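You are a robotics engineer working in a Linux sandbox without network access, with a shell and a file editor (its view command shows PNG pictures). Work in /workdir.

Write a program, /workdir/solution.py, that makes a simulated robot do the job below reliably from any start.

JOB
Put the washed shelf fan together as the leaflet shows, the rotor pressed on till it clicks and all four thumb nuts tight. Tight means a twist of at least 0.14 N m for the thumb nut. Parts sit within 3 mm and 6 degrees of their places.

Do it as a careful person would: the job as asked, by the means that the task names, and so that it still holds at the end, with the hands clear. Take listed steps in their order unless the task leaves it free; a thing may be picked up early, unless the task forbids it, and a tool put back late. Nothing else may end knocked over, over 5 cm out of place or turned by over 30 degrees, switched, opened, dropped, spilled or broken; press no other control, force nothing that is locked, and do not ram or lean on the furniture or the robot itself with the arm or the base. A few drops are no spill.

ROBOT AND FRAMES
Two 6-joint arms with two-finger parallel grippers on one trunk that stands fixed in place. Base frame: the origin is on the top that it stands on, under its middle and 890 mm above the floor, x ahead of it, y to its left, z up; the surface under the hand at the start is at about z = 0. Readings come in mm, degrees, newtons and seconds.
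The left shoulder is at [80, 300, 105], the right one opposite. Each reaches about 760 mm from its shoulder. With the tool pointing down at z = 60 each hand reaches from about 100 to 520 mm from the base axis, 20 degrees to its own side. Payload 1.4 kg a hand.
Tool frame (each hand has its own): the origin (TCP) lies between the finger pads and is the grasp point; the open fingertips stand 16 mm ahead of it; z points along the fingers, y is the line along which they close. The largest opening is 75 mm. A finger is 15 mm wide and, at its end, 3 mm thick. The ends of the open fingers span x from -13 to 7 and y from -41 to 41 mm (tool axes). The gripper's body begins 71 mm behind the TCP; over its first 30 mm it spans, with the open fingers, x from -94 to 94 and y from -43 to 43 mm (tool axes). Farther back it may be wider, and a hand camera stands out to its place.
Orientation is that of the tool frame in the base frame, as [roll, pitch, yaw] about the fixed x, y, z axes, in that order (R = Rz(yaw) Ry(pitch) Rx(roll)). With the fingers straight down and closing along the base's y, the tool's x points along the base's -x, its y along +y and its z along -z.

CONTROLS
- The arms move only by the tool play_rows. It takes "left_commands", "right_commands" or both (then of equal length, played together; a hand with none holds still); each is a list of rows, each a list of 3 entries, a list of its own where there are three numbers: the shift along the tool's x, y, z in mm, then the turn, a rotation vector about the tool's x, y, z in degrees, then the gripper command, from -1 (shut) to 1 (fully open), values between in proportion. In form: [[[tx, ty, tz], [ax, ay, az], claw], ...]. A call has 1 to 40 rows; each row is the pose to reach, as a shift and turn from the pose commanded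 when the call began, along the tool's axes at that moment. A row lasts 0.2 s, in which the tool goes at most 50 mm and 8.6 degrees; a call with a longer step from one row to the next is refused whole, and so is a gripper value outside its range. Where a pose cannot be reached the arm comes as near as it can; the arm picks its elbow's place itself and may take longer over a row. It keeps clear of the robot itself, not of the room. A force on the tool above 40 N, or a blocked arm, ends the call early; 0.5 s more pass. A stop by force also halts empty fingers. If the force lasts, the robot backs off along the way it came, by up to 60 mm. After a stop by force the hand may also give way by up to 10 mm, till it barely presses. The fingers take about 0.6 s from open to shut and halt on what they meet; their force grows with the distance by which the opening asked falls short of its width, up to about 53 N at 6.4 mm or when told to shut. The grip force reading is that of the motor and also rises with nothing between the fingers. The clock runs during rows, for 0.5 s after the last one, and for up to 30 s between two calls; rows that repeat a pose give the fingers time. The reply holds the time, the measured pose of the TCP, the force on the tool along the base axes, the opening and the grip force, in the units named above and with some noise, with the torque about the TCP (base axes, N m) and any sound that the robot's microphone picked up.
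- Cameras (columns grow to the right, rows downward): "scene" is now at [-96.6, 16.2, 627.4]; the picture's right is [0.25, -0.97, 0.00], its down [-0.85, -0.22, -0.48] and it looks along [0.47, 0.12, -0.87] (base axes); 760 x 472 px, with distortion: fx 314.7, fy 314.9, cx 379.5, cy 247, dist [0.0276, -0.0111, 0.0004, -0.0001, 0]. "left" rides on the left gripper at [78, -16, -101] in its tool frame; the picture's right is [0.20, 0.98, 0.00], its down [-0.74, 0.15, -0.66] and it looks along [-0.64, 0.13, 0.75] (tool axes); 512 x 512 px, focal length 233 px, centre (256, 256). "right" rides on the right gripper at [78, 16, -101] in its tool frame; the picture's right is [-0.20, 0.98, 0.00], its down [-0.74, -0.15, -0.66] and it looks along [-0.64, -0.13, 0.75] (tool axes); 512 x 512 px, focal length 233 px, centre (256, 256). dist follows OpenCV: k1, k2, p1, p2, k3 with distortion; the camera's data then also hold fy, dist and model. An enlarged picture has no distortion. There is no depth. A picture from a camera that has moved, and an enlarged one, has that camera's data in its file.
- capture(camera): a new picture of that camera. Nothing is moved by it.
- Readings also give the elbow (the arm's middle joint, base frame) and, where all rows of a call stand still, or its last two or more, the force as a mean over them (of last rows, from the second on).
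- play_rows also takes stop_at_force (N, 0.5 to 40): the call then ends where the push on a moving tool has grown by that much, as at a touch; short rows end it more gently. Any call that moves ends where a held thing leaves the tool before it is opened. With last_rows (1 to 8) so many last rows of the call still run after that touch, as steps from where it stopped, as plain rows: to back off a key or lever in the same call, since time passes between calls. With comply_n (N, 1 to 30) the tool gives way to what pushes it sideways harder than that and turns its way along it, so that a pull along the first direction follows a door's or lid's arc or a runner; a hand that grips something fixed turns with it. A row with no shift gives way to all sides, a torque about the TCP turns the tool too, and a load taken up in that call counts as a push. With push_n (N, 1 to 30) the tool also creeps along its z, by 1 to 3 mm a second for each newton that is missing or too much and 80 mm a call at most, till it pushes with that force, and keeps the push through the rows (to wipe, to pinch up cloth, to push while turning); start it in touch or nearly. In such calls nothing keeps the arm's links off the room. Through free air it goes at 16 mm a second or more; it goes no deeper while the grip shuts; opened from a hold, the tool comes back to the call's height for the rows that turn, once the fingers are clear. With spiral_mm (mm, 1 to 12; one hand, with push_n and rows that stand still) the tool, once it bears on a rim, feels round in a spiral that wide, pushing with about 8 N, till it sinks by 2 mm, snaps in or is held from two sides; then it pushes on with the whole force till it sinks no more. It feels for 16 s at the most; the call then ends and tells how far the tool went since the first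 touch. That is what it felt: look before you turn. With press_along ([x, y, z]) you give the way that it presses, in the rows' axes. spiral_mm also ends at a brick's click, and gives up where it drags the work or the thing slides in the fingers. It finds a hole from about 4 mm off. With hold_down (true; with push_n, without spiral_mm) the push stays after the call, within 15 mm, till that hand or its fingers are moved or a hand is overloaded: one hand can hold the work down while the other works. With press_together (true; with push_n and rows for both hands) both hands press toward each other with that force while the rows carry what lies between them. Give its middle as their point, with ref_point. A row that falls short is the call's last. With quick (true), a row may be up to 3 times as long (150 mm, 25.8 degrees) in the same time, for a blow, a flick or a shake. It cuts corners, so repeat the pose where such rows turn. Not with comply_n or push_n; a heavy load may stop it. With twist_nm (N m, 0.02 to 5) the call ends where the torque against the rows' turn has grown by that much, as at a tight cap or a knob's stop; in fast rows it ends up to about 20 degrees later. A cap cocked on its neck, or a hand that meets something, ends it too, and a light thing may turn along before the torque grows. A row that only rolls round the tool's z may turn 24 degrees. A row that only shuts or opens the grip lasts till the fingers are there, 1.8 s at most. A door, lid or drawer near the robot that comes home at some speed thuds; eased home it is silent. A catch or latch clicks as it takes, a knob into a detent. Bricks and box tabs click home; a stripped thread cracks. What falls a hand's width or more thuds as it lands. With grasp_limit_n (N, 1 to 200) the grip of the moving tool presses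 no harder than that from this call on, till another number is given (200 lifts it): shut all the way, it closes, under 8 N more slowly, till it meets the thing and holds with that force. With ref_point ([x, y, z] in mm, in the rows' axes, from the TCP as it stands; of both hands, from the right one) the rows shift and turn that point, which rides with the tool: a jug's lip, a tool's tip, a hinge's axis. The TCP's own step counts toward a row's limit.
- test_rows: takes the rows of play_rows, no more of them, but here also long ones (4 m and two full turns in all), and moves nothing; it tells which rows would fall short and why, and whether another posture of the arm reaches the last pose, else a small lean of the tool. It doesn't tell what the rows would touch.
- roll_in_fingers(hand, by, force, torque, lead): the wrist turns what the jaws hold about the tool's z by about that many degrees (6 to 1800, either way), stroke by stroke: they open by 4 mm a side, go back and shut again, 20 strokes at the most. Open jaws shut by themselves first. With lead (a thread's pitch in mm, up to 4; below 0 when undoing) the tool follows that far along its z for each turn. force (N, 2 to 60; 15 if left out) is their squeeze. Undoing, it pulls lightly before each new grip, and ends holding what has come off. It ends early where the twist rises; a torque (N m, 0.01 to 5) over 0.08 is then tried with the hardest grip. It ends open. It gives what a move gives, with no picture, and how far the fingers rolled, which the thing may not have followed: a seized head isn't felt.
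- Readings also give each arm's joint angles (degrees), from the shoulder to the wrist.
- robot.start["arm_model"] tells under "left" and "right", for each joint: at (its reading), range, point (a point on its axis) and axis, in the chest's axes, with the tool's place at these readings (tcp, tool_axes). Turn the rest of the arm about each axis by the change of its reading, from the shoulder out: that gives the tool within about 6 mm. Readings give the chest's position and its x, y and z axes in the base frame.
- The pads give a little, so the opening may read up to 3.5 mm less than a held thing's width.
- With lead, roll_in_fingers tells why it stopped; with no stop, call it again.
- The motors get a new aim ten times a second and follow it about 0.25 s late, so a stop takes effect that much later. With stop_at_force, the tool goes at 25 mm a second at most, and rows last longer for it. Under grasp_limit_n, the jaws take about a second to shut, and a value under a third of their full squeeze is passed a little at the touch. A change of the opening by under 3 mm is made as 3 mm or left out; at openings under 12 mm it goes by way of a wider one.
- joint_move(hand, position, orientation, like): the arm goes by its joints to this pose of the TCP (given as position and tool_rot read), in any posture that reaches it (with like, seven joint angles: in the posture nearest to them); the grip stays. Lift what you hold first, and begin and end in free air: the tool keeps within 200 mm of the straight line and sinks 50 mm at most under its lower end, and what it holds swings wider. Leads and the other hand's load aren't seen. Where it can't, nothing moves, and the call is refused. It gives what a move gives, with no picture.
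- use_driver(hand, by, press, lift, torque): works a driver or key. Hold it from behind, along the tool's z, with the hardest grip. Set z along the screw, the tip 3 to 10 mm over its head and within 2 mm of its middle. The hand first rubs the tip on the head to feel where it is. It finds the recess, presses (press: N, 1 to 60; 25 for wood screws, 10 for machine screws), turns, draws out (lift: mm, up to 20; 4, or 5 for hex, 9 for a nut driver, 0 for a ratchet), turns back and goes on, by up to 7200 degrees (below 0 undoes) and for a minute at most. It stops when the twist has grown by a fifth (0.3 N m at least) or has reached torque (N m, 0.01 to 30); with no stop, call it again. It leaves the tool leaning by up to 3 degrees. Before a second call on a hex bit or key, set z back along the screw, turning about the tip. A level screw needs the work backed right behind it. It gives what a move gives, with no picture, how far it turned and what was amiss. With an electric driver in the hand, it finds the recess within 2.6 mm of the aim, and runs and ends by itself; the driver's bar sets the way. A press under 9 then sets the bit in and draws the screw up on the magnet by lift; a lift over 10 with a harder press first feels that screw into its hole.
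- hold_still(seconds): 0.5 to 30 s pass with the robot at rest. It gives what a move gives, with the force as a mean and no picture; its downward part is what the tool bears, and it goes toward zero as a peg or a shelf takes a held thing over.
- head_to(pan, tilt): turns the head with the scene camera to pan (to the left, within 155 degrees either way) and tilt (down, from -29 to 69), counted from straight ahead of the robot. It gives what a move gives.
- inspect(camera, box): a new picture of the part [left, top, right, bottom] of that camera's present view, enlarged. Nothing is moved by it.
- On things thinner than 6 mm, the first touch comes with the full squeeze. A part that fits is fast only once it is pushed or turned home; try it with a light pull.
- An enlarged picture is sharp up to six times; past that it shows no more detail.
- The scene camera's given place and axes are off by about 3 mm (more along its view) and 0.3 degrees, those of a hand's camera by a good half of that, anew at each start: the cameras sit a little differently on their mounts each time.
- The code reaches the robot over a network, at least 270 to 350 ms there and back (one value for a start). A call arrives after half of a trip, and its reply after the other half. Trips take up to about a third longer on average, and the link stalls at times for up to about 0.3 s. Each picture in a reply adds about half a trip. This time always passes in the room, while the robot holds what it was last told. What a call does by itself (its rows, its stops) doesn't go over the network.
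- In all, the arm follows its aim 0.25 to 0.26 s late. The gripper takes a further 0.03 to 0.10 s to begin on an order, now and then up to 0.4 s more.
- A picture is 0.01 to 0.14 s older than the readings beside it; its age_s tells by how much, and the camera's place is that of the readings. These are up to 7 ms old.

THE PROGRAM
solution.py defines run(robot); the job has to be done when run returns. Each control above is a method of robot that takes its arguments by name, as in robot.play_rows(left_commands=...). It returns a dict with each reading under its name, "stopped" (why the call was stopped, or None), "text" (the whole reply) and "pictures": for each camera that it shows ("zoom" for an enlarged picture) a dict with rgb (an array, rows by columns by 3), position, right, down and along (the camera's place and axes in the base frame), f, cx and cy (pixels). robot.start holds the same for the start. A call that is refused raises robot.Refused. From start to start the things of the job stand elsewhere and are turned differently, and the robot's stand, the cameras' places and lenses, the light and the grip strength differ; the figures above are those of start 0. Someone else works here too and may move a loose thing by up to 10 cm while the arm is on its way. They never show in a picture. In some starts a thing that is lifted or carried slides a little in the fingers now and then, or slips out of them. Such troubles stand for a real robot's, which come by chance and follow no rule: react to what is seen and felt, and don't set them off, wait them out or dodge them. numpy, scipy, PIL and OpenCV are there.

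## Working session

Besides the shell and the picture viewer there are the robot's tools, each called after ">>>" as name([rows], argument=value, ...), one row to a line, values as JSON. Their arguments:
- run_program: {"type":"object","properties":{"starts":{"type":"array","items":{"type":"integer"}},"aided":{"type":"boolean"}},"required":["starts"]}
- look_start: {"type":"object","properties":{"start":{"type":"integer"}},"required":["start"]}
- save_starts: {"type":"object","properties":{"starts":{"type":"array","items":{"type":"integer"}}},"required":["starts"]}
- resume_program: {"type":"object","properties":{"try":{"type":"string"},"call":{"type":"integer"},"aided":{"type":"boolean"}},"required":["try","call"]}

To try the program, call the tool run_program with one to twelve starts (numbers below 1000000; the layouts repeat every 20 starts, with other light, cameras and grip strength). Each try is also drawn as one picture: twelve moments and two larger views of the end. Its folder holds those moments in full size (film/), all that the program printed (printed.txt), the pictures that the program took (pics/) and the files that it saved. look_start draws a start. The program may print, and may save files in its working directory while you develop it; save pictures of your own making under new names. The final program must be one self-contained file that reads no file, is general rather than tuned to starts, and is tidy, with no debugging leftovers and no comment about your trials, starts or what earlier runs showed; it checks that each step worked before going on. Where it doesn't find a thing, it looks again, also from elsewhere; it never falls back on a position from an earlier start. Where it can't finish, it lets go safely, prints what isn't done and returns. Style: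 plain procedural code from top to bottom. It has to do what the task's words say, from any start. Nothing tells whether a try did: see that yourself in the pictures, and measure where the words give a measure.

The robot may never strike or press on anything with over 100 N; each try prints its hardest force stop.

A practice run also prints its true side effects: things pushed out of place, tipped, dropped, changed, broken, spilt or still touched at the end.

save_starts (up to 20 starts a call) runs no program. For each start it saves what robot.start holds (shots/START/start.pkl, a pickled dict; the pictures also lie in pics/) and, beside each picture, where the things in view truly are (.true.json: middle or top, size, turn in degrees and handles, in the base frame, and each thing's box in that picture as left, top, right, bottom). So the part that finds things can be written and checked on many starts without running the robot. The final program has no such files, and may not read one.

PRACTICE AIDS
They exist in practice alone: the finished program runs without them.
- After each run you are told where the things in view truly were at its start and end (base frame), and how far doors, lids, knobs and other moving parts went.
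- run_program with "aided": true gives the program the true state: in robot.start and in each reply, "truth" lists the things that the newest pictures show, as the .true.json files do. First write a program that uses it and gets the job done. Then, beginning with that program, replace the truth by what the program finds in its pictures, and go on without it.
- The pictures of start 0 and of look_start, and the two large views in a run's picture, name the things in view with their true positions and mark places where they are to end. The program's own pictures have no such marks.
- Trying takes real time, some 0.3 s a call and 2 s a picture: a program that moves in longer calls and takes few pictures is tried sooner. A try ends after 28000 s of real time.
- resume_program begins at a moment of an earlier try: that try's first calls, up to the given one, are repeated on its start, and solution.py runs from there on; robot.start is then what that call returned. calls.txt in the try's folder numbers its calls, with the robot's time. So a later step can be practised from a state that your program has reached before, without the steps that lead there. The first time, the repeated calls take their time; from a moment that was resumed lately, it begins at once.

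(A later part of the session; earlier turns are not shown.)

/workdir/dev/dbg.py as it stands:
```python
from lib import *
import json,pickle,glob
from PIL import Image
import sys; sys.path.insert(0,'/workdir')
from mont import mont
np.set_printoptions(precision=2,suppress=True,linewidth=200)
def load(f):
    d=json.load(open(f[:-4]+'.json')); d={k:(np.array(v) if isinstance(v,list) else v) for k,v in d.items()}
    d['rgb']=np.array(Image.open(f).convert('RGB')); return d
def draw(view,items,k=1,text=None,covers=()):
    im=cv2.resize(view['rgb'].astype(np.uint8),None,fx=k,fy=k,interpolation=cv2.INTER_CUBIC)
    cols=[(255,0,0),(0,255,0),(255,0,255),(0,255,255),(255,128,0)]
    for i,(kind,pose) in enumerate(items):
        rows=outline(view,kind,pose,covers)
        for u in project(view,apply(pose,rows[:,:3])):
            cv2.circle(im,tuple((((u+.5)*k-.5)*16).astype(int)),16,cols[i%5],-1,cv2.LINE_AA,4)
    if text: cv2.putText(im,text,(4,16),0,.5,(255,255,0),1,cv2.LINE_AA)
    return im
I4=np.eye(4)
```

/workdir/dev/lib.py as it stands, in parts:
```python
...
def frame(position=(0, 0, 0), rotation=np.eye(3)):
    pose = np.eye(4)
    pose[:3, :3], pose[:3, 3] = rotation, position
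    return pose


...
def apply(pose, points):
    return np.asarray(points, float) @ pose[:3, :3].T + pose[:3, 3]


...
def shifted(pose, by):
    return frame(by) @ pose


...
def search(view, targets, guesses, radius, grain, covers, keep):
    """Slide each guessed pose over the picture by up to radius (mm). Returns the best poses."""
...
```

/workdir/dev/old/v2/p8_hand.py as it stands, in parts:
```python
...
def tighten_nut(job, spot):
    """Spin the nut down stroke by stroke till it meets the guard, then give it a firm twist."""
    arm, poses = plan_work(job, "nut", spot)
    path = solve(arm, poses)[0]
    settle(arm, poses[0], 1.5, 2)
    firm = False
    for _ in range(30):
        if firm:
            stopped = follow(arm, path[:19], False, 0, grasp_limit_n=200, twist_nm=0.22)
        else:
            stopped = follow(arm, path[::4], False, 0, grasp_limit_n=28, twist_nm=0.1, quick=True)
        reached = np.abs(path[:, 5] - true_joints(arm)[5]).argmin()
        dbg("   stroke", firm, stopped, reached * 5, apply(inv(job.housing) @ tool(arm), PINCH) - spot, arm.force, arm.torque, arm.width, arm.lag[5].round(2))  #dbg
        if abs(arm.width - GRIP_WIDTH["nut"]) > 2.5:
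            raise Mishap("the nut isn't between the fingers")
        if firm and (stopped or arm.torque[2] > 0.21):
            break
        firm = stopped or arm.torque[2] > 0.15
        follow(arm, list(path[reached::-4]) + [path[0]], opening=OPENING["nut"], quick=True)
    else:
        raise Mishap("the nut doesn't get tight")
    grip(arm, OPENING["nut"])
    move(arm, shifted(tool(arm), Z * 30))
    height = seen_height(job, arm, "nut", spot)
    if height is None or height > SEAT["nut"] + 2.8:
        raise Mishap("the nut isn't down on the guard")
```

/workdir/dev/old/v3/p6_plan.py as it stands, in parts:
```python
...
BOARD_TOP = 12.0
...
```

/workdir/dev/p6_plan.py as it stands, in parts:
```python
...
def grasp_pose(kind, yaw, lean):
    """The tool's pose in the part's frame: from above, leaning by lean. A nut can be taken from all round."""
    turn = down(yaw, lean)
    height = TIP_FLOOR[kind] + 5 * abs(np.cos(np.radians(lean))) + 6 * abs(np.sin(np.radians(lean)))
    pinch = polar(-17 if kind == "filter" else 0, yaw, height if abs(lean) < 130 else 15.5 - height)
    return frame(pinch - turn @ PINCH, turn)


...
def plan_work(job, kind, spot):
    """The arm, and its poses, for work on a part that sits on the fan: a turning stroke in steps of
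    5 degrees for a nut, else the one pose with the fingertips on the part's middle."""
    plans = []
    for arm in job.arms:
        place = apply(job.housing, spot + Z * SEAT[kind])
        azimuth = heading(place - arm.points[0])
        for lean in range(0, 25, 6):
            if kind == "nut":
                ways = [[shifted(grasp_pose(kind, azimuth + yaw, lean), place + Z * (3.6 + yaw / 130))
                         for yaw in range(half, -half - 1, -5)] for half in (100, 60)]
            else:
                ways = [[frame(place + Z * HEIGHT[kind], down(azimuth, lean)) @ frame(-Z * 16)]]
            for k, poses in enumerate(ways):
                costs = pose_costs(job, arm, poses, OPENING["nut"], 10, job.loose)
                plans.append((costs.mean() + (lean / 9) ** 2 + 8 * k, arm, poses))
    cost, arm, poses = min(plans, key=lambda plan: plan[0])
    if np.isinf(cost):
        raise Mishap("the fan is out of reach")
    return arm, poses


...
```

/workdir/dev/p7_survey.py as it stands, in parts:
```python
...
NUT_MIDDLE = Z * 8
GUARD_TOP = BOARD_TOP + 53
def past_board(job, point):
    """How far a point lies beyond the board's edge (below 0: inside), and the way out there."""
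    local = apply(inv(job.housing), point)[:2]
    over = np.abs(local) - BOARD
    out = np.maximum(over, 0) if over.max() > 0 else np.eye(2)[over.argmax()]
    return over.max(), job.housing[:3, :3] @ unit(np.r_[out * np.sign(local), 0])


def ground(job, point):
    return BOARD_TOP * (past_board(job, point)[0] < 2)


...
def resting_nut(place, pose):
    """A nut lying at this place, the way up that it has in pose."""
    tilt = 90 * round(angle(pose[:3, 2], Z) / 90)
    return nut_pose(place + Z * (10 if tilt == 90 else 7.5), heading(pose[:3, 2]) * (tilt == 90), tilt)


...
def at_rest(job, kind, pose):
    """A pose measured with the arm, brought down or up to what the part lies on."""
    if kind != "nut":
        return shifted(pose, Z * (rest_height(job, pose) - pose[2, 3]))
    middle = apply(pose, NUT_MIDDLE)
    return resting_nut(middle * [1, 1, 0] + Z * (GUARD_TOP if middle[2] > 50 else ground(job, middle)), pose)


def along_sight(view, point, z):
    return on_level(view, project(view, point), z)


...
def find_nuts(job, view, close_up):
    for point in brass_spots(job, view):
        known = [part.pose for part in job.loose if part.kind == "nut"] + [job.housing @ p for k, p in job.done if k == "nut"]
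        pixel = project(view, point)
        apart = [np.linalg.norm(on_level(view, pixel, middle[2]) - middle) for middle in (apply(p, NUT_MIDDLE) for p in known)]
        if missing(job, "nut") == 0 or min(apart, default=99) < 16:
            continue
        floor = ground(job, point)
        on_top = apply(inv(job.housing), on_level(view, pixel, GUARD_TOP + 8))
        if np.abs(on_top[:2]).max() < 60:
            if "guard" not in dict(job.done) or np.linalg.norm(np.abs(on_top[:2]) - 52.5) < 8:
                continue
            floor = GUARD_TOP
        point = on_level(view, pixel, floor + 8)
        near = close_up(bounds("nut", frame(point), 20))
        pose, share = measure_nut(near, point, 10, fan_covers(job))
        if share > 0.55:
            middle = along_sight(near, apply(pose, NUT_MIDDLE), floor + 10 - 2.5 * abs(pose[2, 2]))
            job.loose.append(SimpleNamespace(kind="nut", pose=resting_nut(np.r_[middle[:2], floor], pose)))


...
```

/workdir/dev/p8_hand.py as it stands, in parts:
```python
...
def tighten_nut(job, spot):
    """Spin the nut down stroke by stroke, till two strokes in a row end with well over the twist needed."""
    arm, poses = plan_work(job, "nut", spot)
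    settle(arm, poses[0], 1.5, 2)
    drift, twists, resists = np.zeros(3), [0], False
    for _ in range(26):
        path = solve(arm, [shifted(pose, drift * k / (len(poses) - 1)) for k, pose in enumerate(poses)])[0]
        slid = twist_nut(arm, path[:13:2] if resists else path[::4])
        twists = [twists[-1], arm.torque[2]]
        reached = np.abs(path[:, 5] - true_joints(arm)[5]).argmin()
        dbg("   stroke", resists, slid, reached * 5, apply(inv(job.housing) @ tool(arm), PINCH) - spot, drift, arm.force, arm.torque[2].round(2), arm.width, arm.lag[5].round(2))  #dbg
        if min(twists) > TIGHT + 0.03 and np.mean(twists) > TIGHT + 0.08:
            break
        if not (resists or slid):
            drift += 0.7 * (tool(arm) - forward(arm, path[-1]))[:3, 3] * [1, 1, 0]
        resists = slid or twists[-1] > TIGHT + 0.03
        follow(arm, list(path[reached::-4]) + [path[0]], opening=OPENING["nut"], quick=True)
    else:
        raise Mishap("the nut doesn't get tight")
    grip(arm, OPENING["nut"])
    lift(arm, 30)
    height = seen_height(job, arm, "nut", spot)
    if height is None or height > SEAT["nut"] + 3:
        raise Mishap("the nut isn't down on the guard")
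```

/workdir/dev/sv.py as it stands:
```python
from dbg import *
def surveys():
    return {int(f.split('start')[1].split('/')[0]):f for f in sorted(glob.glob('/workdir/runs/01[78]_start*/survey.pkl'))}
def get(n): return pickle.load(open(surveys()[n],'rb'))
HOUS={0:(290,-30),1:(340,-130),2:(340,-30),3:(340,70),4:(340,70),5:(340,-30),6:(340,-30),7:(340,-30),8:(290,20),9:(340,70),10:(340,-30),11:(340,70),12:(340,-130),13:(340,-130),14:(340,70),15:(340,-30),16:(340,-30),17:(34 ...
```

```bash
cd /workdir; awk '{printf "%s:%s:%s ", $1, $2, substr($4,1,4)} END{print ""}' runs/026_start80/calls.txt | fold -w 200 | sed -n 10,40p; ls runs/026_start80/pics | tail -100 | tr '\n' ' '
```

```text
7.3:insp 133:221.4:play 134:221.7:insp 135:223.8:play 136:224.1:insp 137:224.8:insp 138:226.4:play 139:227.8:play 140:229.0:play 141:230.2:play 142:231.4:play 143:233.5:play 144:234.8:play 145:236.2:p
lay 146:237.7:play 147:238.9:play 148:240.4:play 149:242.2:play 150:247.5:play 151:253.5:play 152:253.8:insp 153:255.1:insp 154:257.4:play 155:258.6:play 156:262.2:play 157:266.0:play 158:269.6:play 1
59:273.5:play 160:277.2:play 161:281.0:play 162:284.6:play 163:288.7:play 164:292.4:play 165:296.2:play 166:299.9:play 167:303.7:play 168:307.3:play 169:311.1:play 170:314.8:play 171:318.4:play 172:32
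2.1:play 173:325.9:play 174:329.6:play 175:333.4:play 176:337.0:play 177:340.8:play 178:344.5:play 179:348.4:play 180:351.2:play 181:352.7:play 182:354.9:play 183:355.3:insp 184:356.7:insp 185:362.6:p
lay 186:366.4:play 187:366.7:insp 188:369.5:play 189:369.8:insp 190:371.9:play 191:373.2:play 192:374.4:play 193:375.9:play 194:377.9:play 195:378.2:insp 196:382.1:play 197:382.4:insp 198:384.9:play 1
99:385.2:insp 200:385.9:insp 201:387.4:play 202:389.4:play 203:390.6:play 204:392.1:play 205:393.4:play 206:394.8:play 207:396.7:play 208:401.5:play 209:401.9:insp 210:403.0:insp 211:405.2:play 212:40
9.0:play 213:412.9:play 214:416.5:play 215:420.3:play 216:424.0:play 217:427.8:play 218:431.4:play 219:435.3:play 220:438.9:play 221:442.8:play 222:446.4:play 223:450.2:play 224:453.9:play 225:457.8:p
lay 226:461.5:play 227:465.4:play 228:469.0:play 229:472.9:play 230:476.6:play 231:480.4:play 232:484.1:play 233:487.9:play 234:490.8:play 235:493.2:play 236:496.2:play 237:497.4:play 238:498.9:play 2
39:500.7:play 240:505.6:play 241:506.0:insp 242:507.1:insp 243:509.3:play 244:513.0:play 245:516.8:play 246:519.8:play 247:522.2:play 248:525.3:play 249:526.5:play 250:527.9:play 251:529.8:play 252:53
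4.7:play 253:535.0:insp 254:536.1:insp 255:538.3:play 256:539.6:play 257:542.6:play 258:543.8:play 259:545.3:play 260:547.1:play 261:551.7:play 262:553.3:head 263:553.6:capt 264:554.1:insp 265:556.2:i
nsp 266:562.2:play 267:562.5:insp 268:568.5:play 269:569.0:insp 270:570.1:insp 271:572.5:play 272:575.1:play 273:576.3:play 274:577.9:play 275:579.7:play 276:584.5:play 277:584.9:insp 278:586.1:insp 2
79:588.4:play 280:589.6:play 281:592.6:play 282:593.9:play 283:595.3:play 284:597.2:play 285:602.0:play 286:602.4:insp 287:603.5:insp 288:605.8:play 289:608.3:play 290:609.5:play 291:611.0:play 292:61
2.8:play 293:617.7:play 294:618.0:insp 295:619.1:insp 296:621.4:play 297:622.6:play 298:626.2:play 299:630.0:play 300:633.0:play 301:634.4:play 302:636.6:play 303:636.9:insp 304:638.1:insp 305:642.9:p
lay 306:643.2:insp 307:646.0:play 308:647.2:play 309:647.5:insp 310:649.6:play 311:650.9:play 312:652.1:play 313:653.5:play 314:655.5:play 315:655.9:insp 316:659.8:play 317:660.1:insp 318:662.4:play 3
19:662.7:insp 320:663.5:insp 321:665.0:play 322:667.0:play 323:668.2:play 324:669.7:play 325:671.2:play 326:672.4:play 327:673.8:play 328:675.7:play 329:680.6:play 330:681.0:insp 331:682.4:insp 332:68
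4.7:play 333:688.3:play 334:692.1:play 335:695.8:play 336:699.6:play 337:703.3:play 338:707.1:play 339:710.8:play 340:714.4:play 341:718.1:play 342:721.9:play 343:725.5:play 344:729.4:play 345:733.0:p
lay 346:736.8:play 347:740.5:play 348:744.3:play 349:747.9:play 350:751.8:play 351:755.5:play 352:759.4:play 353:763.0:play 354:767.1:play 355:769.9:play 356:771.3:play 357:773.6:play 358:773.9:insp 3
59:775.3:insp 360:780.5:play 361:784.9:play 362:785.2:insp 363:791.2:play 364:791.5:insp 365:794.0:play 366:794.4:insp 367:796.5:play 368:797.8:play 369:799.1:play 370:800.6:play 371:802.6:play 372:80
2.9:insp 373:805.9:play 374:806.3:insp 375:808.5:play 376:808.9:insp 377:809.6:insp 378:811.0:play 379:812.3:play 380:813.5:play 381:815.6:play 382:816.9:play 383:818.4:play 384:819.8:play 385:821.0:p
lay 386:822.5:play 387:824.4:play 388:830.9:play 389:831.2:insp 390:832.6:insp 391:834.9:play 392:838.5:play 393:842.3:play 394:845.9:play 395:849.8:play 396:853.4:play 397:857.2:play 398:860.9:play 3
99:864.8:play 400:868.4:play 401:872.2:play 402:875.9:play 403:879.7:play 404:883.3:play 405:887.2:play 406:890.9:play 407:894.7:play 408:898.4:play 409:902.2:play 410:905.8:play 411:909.6:play 412:91
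3.3:play 413:917.1:play 414:920.0:play 415:922.9:play 416:925.7:play 417:928.1:play 418:931.7:play 419:935.6:play 420:938.4:play 421:939.9:play 422:942.1:play 423:942.5:insp 424:943.8:insp 425:945.2:p
lay 426:947.1:play 427:951.8:play 
183_zoom.json 183_zoom.png 220_zoom.json 220_zoom.png 221_zoom.json 221_zoom.png 224_zoom.json 224_zoom.png 226_zoom.json 226_zoom.png 233_zoom.json 233_zoom.png 235_zoom.json 235_zoom.png 237_zoom.json 237_zoom.png 238_zoom.json 238_zoom.png 248_zoom.json 248_zoom.png 249_zoom.json 249_zoom.png 284_zoom.json 284_zoom.png 285_zoom.json 285_zoom.png 297_zoom.json 297_zoom.png 298_zoom.json 298_zoom.png 308_scene.json 308_scene.png 309_zoom.json 309_zoom.png 310_zoom.json 310_zoom.png 312_zoom.json 312_zoom.png 314_zoom.json 314_zoom.png 315_zoom.json 315_zoom.png 323_zoom.json 323_zoom.png 324_zoom.json 324_zoom.png 332_zoom.json 332_zoom.png 333_zoom.json 333_zoom.png 341_zoom.json 341_zoom.png 342_zoom.json 342_zoom.png 350_zoom.json 350_zoom.png 351_zoom.json 351_zoom.png 353_zoom.json 353_zoom.png 356_zoom.json 356_zoom.png 363_zoom.json 363_zoom.png 365_zoom.json 365_zoom.png 367_zoom.json 367_zoom.png 368_zoom.json 368_zoom.png 378_zoom.json 378_zoom.png 379_zoom.json 379_zoom.png 409_zoom.json 409_zoom.png 410_zoom.json 410_zoom.png 413_zoom.json 413_zoom.png 415_zoom.json 415_zoom.png 417_zoom.json 417_zoom.png 423_zoom.json 423_zoom.png 425_zoom.json 425_zoom.png 428_zoom.json 428_zoom.png 429_zoom.json 429_zoom.png 441_zoom.json 441_zoom.png 442_zoom.json 442_zoom.png 477_zoom.json 477_zoom.png 478_zoom.json 478_zoom.png 
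```

```bash
cd /workdir; cat > solution.py <<'E'
def run(robot):
    print(robot.start["text"])
    print(robot.start.get("stopped"))
    robot.inspect(camera="right", box=[150, 150, 400, 400])
    robot.inspect(camera="left", box=[120, 150, 370, 400])
    robot.capture(camera="scene")
E
```

```text
(no output)
```

>>> resume_program(try="026_start80", call=236)

```text
start 80: the program ran to its end; ended at 498 s after 3 calls; force stops 0; side effects: none; picture: runs/028_start80/film.png
truly, at the start (base frame, mm): dust filter middle [212.0, -210.0, 18.0], turned -86.0 degrees; wire guard middle [143.0, -23.0, 19.0], turned 101.0 degrees; seven-vane rotor middle [167.0, 161.0, 27.0], turned 45.0 degrees; thumb nut middle [319.0, 150.0, 20.0], turned -132.0 degrees; thumb nut middle [443.0, 216.0, 20.0], turned -31.0 degrees; thumb nut middle [377.0, 29.0, 20.0], turned -171.0 degrees; thumb nut middle [417.0, 109.0, 20.0], turned -126.0 degrees; fan leaflet middle [547.0, -100.0, 133.0], turned -90.0 degrees; misting bottle trigger middle [219.0, 458.0, 184.0], turned to -0.0 degrees (shut 0.0, open 20.0); misting bottle middle [189.0, 463.0, 114.0], turned 170.0 degrees; fan housing middle [290.0, -30.0, 44.0], turned -90.0 degrees; fan work board middle [290.0, -30.0, 12.0], turned -90.0 degrees
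truly, at the end (base frame, mm): dust filter middle [290.0, -29.0, 55.0], turned -90.0 degrees; wire guard middle [290.0, -29.0, 69.0], turned 90.0 degrees; thumb nut middle [237.0, -82.0, 71.0], turned 143.0 degrees; thumb nut middle [342.0, 23.0, 71.0], turned -112.0 degrees; thumb nut middle [377.0, 29.0, 20.0], turned -171.0 degrees; thumb nut middle [417.0, 109.0, 20.0], turned -126.0 degrees; fan housing middle [289.0, -29.0, 44.0], turned -90.0 degrees; fan work board middle [290.0, -30.0, 12.0], turned -90.0 degrees; fan leaflet middle [547.0, -100.0, 133.0], turned -90.0 degrees
truly, parts that move: misting bottle trigger turns from 0 (shut) to 20 (open) degrees: -0 at the start, -0 to -0 on the way, -0 at the end
clock: 496.2
left_position: [354.0, 4.5, 89.5]
left_tool_rot: [-179.1, 7.3, 127.7]
left_ft_force: [0.0, 0.2, -0.4]
left_wrist_torque: [0.03, -0.05, 0.03]
left_width: 0.0
left_gripper_force: 40.6
left_joint angles: [45.2, 37.0, 0.0, 62.8, 73.1, 88.2, -7.1]
left_elbow: [186.1, 173.0, 316.1]
right_position: [331.0, -301.1, 399.6]
right_tool_rot: [179.4, 56.3, 179.8]
right_ft_force: [0.8, 0.2, 0.5]
right_wrist_torque: [0.01, 0.0, -0.03]
right_width: 32.8
right_gripper_force: 0.1
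right_joint angles: [-0.9, -14.4, 0.0, 62.2, 75.9, 88.8, -0.4]
right_elbow: [13.9, -299.1, 361.2]
left joints allow a turn about the tool's z of: [110.0, -130.0]
chest position: [-0.0, -0.0, 104.9]
chest axes: [[1.0, 0.0, 0.0], [0.0, 1.0, 0.0], [0.0, 0.0, 1.0]]
head pan, tilt: [25.0, 58.0]
stopped in row 8 (left hand): the held thing left the tool; the commanded pose is now the measured one
stopped in row 8 (left hand): the held thing left the tool; the commanded pose is now the measured one
```

```bash
cd /workdir; ls runs/028_start80/pics; python - <<'E'
from PIL import Image
import glob
fs=sorted(glob.glob('/workdir/runs/028_start80/pics/*.png'))[-3:]
print(fs)
ims=[Image.open(f).convert('RGB') for f in fs]
a=ims[1].resize((700,700))
b=Image.open('/workdir/runs/026_start80/pics/284_zoom.png').convert('RGB').resize((700,700))
m=Image.new('RGB',(1400,700)); m.paste(a,(0,0)); m.paste(b,(700,0)); m.save('/workdir/pics/m.png')
E
```

```text
282_zoom.json
282_zoom.png
283_zoom.json
283_zoom.png
284_scene.json
284_scene.png
['/workdir/runs/028_start80/pics/282_zoom.png', '/workdir/runs/028_start80/pics/283_zoom.png', '/workdir/runs/028_start80/pics/284_scene.png']
```

View /workdir/pics/m.png

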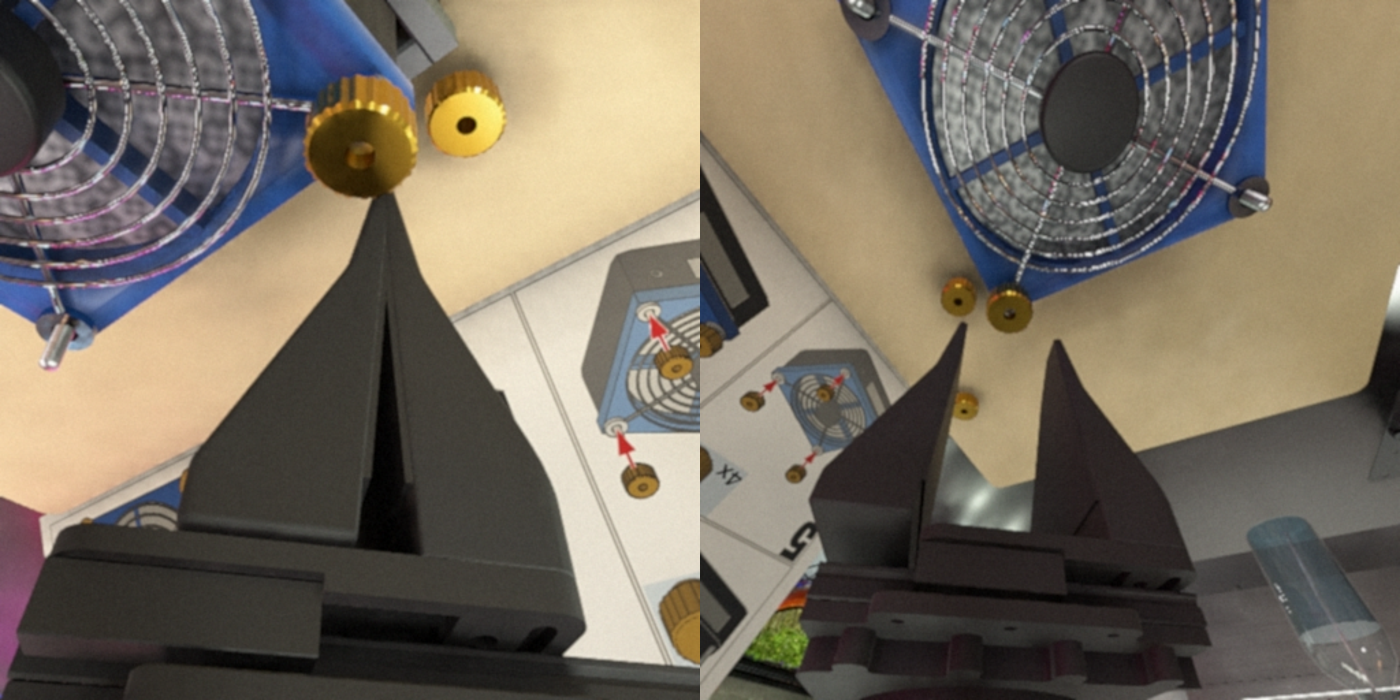

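```bash
cd /workdir; grep -n "twist_nm" -r dev --include=*.py | cut -c1-220 | head
```

```text
dev/old/v2/p4_arm.py:129:            if "twist_nm" in options and "torque" in str(reply["stopped"]):
dev/old/v2/p8_hand.py:222:            stopped = follow(arm, path[:19], False, 0, grasp_limit_n=200, twist_nm=0.22)
dev/old/v2/p8_hand.py:224:            stopped = follow(arm, path[::4], False, 0, grasp_limit_n=28, twist_nm=0.1, quick=True)
```

```bash
cd /workdir; python - <<'E'
import glob,re
for f in sorted(glob.glob('runs/02[47]_start*/log.txt')):
    L=open(f).read().splitlines()
    out=[];cur=[]
    for l in L:
        m=re.search(r'stroke (\w+) (\w+) (\d+) .*\] (-?[\d.]+) ([\d.]+) (-?[\d.]+)$',l)
        if m:
            cur.append(('R' if m[1]=='True' else '')+('s%s'%m[3] if m[2]=='True' else '')+':'+m[4])
        elif 'DONE nut' in l or ('MISHAP' in l and cur):
            out.append('%d '%len(cur)+' '.join(cur[-4:])+(' !!' if 'MISHAP' in l else '')); cur=[]
    print(f[5:16],' | '.join(out))
E
```

```text
024_start60 
024_start61 
024_start62 12 :0.02 :0.04 :0.26 R:0.27 | 12 :0.06 :0.04 :0.27 R:0.24 | 13 :0.07 :0.22 R:0.21 R:0.25 | 12 :0.03 :0.03 :0.21 R:0.34
024_start63 12 :0.04 :0.03 :0.28 R:0.22
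024_start64 14 :0.2 R:0.16 :0.31 R:0.21 | 12 :0.04 :0.0 :0.24 R:0.32 | 12 :0.04 :0.06 :0.2 R:0.25 | 12 :0.05 :0.04 :0.18 R:0.33
024_start65 15 :0.16 :0.17 :0.18 R:0.35 | 20 :0.01 :0.11 :0.33 R:0.31 | 12 :0.04 :0.03 :0.27 R:0.23 | 12 :0.08 :0.05 :0.2 R:0.43
024_start66 12 :0.03 :0.02 :0.18 R:0.49 | 12 :0.07 :0.03 :0.3 R:0.42 | 12 :0.07 :0.07 :0.22 R:0.42
024_start67 
024_start68 12 :0.06 :0.03 :0.2 R:0.36 | 12 :0.03 :0.03 :0.33 R:0.38
024_start69 12 :0.06 :0.04 :0.26 R:0.52 | 12 :0.05 :0.04 :0.27 R:0.28 | 12 :0.02 :0.02 :0.22 R:0.29 | 20 :0.02 :0.05 :0.41 R:0.46
024_start70 
024_start71 12 :0.08 :0.01 :0.23 R:0.51 | 12 :0.03 :0.0 :0.29 R:0.29 | 13 :0.03 :0.15 :0.53 R:0.37 | 12 :-0.02 :0.05 :0.26 R:0.25
027_start80 14 :0.17 :0.15 :0.19 R:0.42 | 12 :0.03 :0.02 :0.28 R:0.23 | 12 :-0.04 :0.06 :0.25 R:0.26 | 13 :0.04 :0.14 :0.37 R:0.36
027_start81 12 :0.05 :0.03 :0.21 R:0.33 | 12 :0.04 :0.05 :0.26 R:0.3 | 12 :0.03 :0.06 :0.24 R:0.36 | 12 :0.06 :0.03 :0.23 R:0.27
027_start82 12 :0.06 :0.06 :0.22 R:0.34 | 12 :0.05 :0.05 :0.29 R:0.23 | 12 :0.05 :0.05 :0.21 R:0.25 | 12 :0.07 :0.03 :0.31 R:0.22
027_start83 12 :0.05 :0.05 :0.26 R:0.22 | 14 :0.24 R:0.19 R:0.23 R:0.23 | 12 :0.07 :0.04 :0.24 R:0.37 | 12 :0.05 :0.04 :0.29 R:0.22
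027_start86 13 :0.06 :0.16 :0.28 R:0.31 | 12 :0.06 :0.03 :0.24 R:0.51 | 13 :0.04 :0.09 :0.62 R:0.37 | 12 :0.03 :0.08 :0.27 R:0.26
027_start88 12 :0.03 :0.02 :0.25 R:0.42 | 12 :0.04 :0.0 :0.23 R:0.34 | 13 :0.03 :0.16 :0.28 R:0.18 | 12 :0.08 :0.04 :0.38 R:0.26
027_start90 14 :0.11 :0.18 R:0.26 R:0.23 | 13 :0.03 :0.24 R:0.2 R:0.26 | 13 :0.04 :0.13 :0.23 R:0.34 | 12 :0.04 :0.04 :0.22 R:0.34
027_start92 15 :0.17 :0.17 :0.25 R:0.28 | 12 :0.05 :0.03 :0.28 R:0.42 | 13 :0.08 :0.15 :0.2 R:0.37 | 12 :0.07 :0.0 :0.24 R:0.28
027_start93 14 :0.26 R:0.17 :0.33 R:0.2 | 12 :0.03 :0.07 :0.23 R:0.37 | 12 :0.03 :0.06 :0.27 R:0.37
027_start96 12 :-0.02 :0.04 :0.18 R:0.36 | 20 :0.05 :0.1 :0.42 R:0.32 | 12 :0.03 :-0.01 :0.26 R:0.19 | 12 :0.04 :0.04 :0.4 R:0.2
027_start97 16 R:0.2 R:0.2 R:0.21 R:0.26 | 20 :0.02 :0.17 :0.27 R:0.27 | 13 :0.04 :0.1 :0.24 R:0.32 | 22 R:0.18 R:0.14 :0.34 R:0.19
027_start98 12 :0.0 :0.02 :0.24 R:0.33 | 12 :0.07 :0.04 :0.27 R:0.44 | 13 :0.03 :0.17 :0.23 R:0.46 | 13 :0.0 :0.06 :0.21 R:0.4
```

```bash
cd /workdir/dev; mkdir -p old/v4; cp p*.py old/v4/; python - <<'E'
import re
p='p7_survey.py'; s=open(p).read()
s=s.replace('''def ground(job, point):
    return BOARD_TOP * (past_board(job, point)[0] < 2)
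''','''def footing(job, middle):
    """Where a nut that is measured with its middle here lies: on the guard, on the board or clear of it.
    Close to the board's edge, its height decides."""
    over, out = past_board(job, middle)
    if middle[2] > 50 or over < middle[2] - 9:
        return np.r_[middle[:2], GUARD_TOP if middle[2] > 50 else BOARD_TOP]
    return middle * [1, 1, 0] + out * max(0, 12 - over)
''')
s=s.replace('''    middle = apply(pose, NUT_MIDDLE)
    return resting_nut(middle * [1, 1, 0] + Z * (GUARD_TOP if middle[2] > 50 else ground(job, middle)), pose)
''','''    return resting_nut(footing(job, apply(pose, NUT_MIDDLE)), pose)
''')
s=s.replace('''        floor = ground(job, point)
''','''        floor = footing(job, point)[2]
''')
s=s.replace('''            middle = along_sight(near, apply(pose, NUT_MIDDLE), floor + 10 - 2.5 * abs(pose[2, 2]))
            job.loose.append(SimpleNamespace(kind="nut", pose=resting_nut(np.r_[middle[:2], floor], pose)))
''','''            middle = apply(pose, NUT_MIDDLE)
            middle = along_sight(near, middle, footing(job, middle)[2] + 10 - 2.5 * abs(pose[2, 2]))
            job.loose.append(SimpleNamespace(kind="nut", pose=resting_nut(footing(job, middle), pose)))
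''')
open(p,'w').write(s)
p='p6_plan.py'; s=open(p).read()
old='''                ways = [[shifted(grasp_pose(kind, azimuth + yaw, lean), place + Z * (3.6 + yaw / 130))
                         for yaw in range(half, -half - 1, -5)] for half in (100, 60)]'''
new='''                ways = [[shifted(grasp_pose(kind, azimuth + yaw, lean) @ frame(X * 2), place + Z * (3.6 + yaw / 130))
                         for yaw in range(half, -half - 1, -5)] for half in (100, 60)]'''
assert old in s
s=s.replace(old,new)
open(p,'w').write(s)
p='p8_hand.py'; s=open(p).read()
s=s.replace('''    """Spin the nut down stroke by stroke, till two strokes in a row end with well over the twist needed."""''',
'''    """Spin the nut down stroke by stroke, till two strokes in a row end with well over the twist needed.
    Where the nut may resist, the strokes are short, so that the fingers don't roll off it."""''')
s=s.replace("drift, twists, resists = np.zeros(3), [0], False","drift, twists, resists = np.zeros(3), [0], True")
s=s.replace("for _ in range(26):","for _ in range(30):")
s=s.replace("path[:13:2] if resists","path[:9:2] if resists")
open(p,'w').write(s)
E
grep -n "ground(" *.py | grep -v "^lib\|^final"; sh mk.sh; cat t11.py | head -60; cat t22.py; cat driver.py resume.py
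```

```text
from sv import *
import time,lib,sys
from multiprocessing import Pool
cv2.setNumThreads(1)
_loc=lib.locate; LOG=[]
def loc(view,t,*a,**k):
    r=_loc(view,t,*a,**k); LOG.append('%s%.2f'%(t[0][0][0],r[1])); return r
lib.locate=loc
def one(n):
    LOG.clear()
    s=get(n); v=make_view(s['wide']); h=HOUS[n%20]; o=[]
    job=SimpleNamespace(housing=None,loose=[],done=[])
    def close_up(points):
        c=points.mean(0); best=min(s['zooms'],key=lambda z:np.linalg.norm(c-z[1]['centre'])+50*((z[0]=='nut')!=(np.ptp(points[:,0])<80)))
        if np.linalg.norm((c-best[1]['centre'])[:2])<25: return make_view(best[2])
        return v
    t0=time.time()
    find_housing(job,v,close_up)
    o.append(f'{n} housing {(untwist(job.housing)-np.r_[h,12,0,0,0])[[0,1,5]].round(1)}')
    find_leaflet(job,v)
    for k in ('filter','rotor','guard'): find_part(job,v,close_up,k)
    find_nuts(job,v,close_up)
    off=job.housing[:3,3]-np.r_[h,12]
    for p in job.loose:
        c=apply(p.pose,Z*HEIGHT[p.kind]/2); t=min([t for t in s['truth'] if p.kind in t['name']],key=lambda t:np.linalg.norm(c-t['centre']))
        tilt=angle(p.pose[:3,2],Z)
        o.append('%s %.1f/%.1f'%(p.kind[0],np.linalg.norm((c-t['centre']-off)[:2]),(c-t['centre'])[2])+(f' tilt {tilt:.0f} vs {t["tilt"]} <<<' if abs(tilt-t['tilt'])>3 else ''))
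    return ' '.join(o)+f" missing {[k for k in ('filter','rotor','guard','nut') if missing(job,k)]} {time.time()-t0:.0f}s\n     "+' '.join(LOG)
for r in Pool(2).imap(one,list(map(int,sys.argv[1:])) or surveys()): print(r)
from dbg import *
import lib,time,sys,copy
st=pickle.load(open('/workdir/shots/0/start.pkl','rb'))
LAY=pickle.load(open('layouts.pkl','rb'))
def lean_of(T): 
    return round(angle(T[:3,2],-Z))
worst=[99,'']
def fake_follow(arm,path,free=True,opening=None,**k):
    path=np.array(path); P=kinematics(arm,path)[0]
    pts=load_points(arm); W=pts@P[:,:3,:3].transpose(0,2,1)+P[:,None,:3,3]
    room=room_around(JOB,W,SKIP[0]).min(1)
    mid=room[3:-3].min() if len(room)>6 else 99
    if mid<12 or joint_room(arm,path).min()<-0.5: print('      path room',mid.round(1),'at',room[3:-3].argmin()+3,len(room),'joint',joint_room(arm,path).min().round(1),arm.hand,'pt',W.reshape(-1,3)[room_around(JOB,W[3:-3],SKIP[0]).argmin()+3*len(pts)],path[room[3:-3].argmin()+3])
    arm.q=path[-1]
lib.follow=fake_follow
SKIP=[None]
def simulate(job):
    global JOB; JOB=job
    job.arms=[make_arm(SimpleNamespace(start=st),h) for h in('left','right')]
    for a in job.arms: park(a)
    for kind,spot in [(k,np.zeros(3)) for k in('rotor','filter','guard')]+[('nut',studs()[k]) for k in (0,3,1,2)]:
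        line=''
        for _ in range(7):
            t0=time.time()
            try: p=plan_move(job,kind,spot)
            except Mishap as e: print('   !!!!',kind,e,[(x.pose[:3,3],x.pose[:3,2]) for x in job.loose if x.kind==kind]); return False
            a=p.arm; SKIP[0]=p.part; a.width=OPENING[kind]
            travel(job,a,shifted(p.part.pose@p.grasp,Z*40)); 
            line+=f' {a.hand[0]}{p.cost:.1f}({p.part.pose[0,3]:.0f},{p.part.pose[1,3]:.0f}|{angle(p.part.pose[:3,2],Z):.0f})l{lean_of(p.part.pose@p.grasp)}'
            a.q=within_reach(a,shifted(p.part.pose@p.grasp,Z*25),None); forget(job,p.part); p.part.in_hand=inv(p.grasp); a.held=p.part; a.width=GRIP_WIDTH[kind]
            if p.stand is None:
                travel(job,a,above_gate(job,p.seat,GATES[kind][0],18)@p.grasp); a.held=None; break
            travel(job,a,shifted(p.stand,Z*14)); a.held=None
            part=p.part; part.pose=p.stand@part.in_hand
            if kind=='nut':
                tilt=90*round(angle(part.pose[:3,2],Z)/90); m=apply(part.pose,NUT_MIDDLE); m[2]=12+{0:8,90:10.4,180:7}[tilt]
                part.pose=nut_pose(m,heading(part.pose[:3,2])*(tilt==90),tilt)
            job.loose.append(part); line+=f'>l{lean_of(p.stand)} [{time.time()-t0:.0f}s]'
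        else: print('   !!!! loop'); return False
        a,poses=plan_work(job,kind,spot)
        print('  ',kind,line,'| work',a.hand[0],lean_of(poses[0]),len(poses))
        job.done.append((kind,frame(spot+Z*SEAT[kind])))
    return True
if __name__=='__main__':
  for n in (list(map(int,sys.argv[1:])) or range(20)):
    print(n); simulate(copy.deepcopy(LAY[n]))
import os, sys
os.environ['OMP_NUM_THREADS']=os.environ['OPENBLAS_NUM_THREADS']='1'
sys.path.insert(0,'/workdir/dev')
import devlog, lib, cv2
cv2.setNumThreads(1)
def run(robot):
    lib.run(devlog.Spy(robot))
import os, sys
os.environ['OMP_NUM_THREADS']=os.environ['OPENBLAS_NUM_THREADS']='1'
sys.path.insert(0,'/workdir/dev')
import devlog, lib, cv2, numpy as np
from lib import *
cv2.setNumThreads(1)
RUN,CK,HAND,STOP='024_start61','2','right',3
def run(robot):
    spy=devlog.Spy(robot); job=devlog.restore(RUN,CK,spy)
    job.handled={'rotor','filter','guard'}; job.loose=[p for p in job.loose if p.kind!='guard']
    for a in job.arms:
        take_reading(a,robot.start); a.lag=np.zeros(6); a.parked=a.hand!=HAND
        if a.hand==HAND: a.claw=-1.0
    steps = [(kind, np.zeros(3)) for kind in ("rotor", "filter", "guard")] + [("nut", studs()[k]) for k in (0, 3, 1, 2)]
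    first=1
    for kind,spot in steps[len(job.done):STOP]:
        for attempt in range(first,7):
            try:
                lib.do_step(job,kind,spot,attempt); devlog.dbg('DONE',kind); break
            except (Mishap,robot.Refused) as t: devlog.dbg('MISHAP',kind,t); print(t)
        else: break
        first=0
    free_hands(job)
    for a in job.arms: park(a)
```

```bash
cd /workdir/dev; sed -i 's/room_around(JOB,W,SKIP\[0\])/room_around(JOB,W,[SKIP[0]])/; s/room_around(JOB,W\[3:-3\],SKIP\[0\])/room_around(JOB,W[3:-3],[SKIP[0]])/' t22.py; sed -i 's/job=SimpleNamespace(housing=None,loose=\[\],done=\[\])/job=SimpleNamespace(housing=None,loose=[],done=[],handled=set(),leaflet_y=0)/' t11.py; (timeout 560 python t22.py > /tmp/t22.txt 2>&1 &) ; timeout 500 python t11.py 0 1 2 6 13 16 2>&1 | cut -c1-260; sleep 100; cat /tmp/t22.txt | cut -c1-200 | head -170
```

```text
multiprocessing.pool.RemoteTraceback: 
"""
Traceback (most recent call last):
  File "/workdir/dev/t11.py", line 11, in one
    s=get(n); v=make_view(s['wide']); h=HOUS[n%20]; o=[]
  File "/workdir/dev/sv.py", line 4, in get
    def get(n): return pickle.load(open(surveys()[n],'rb'))
                                        ~~~~~~~~~^^^
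KeyError: 0
"""

The above exception was the direct cause of the following exception:

Traceback (most recent call last):
  File "/workdir/dev/t11.py", line 29, in <module>
    for r in Pool(2).imap(one,list(map(int,sys.argv[1:])) or surveys()): print(r)
             ~~~~~~~~~~~~^^^^^^^^^^^^^^^^^^^^^^^^^^^^^^^^^^^^^^^^^^^^^^
KeyError: 0
```

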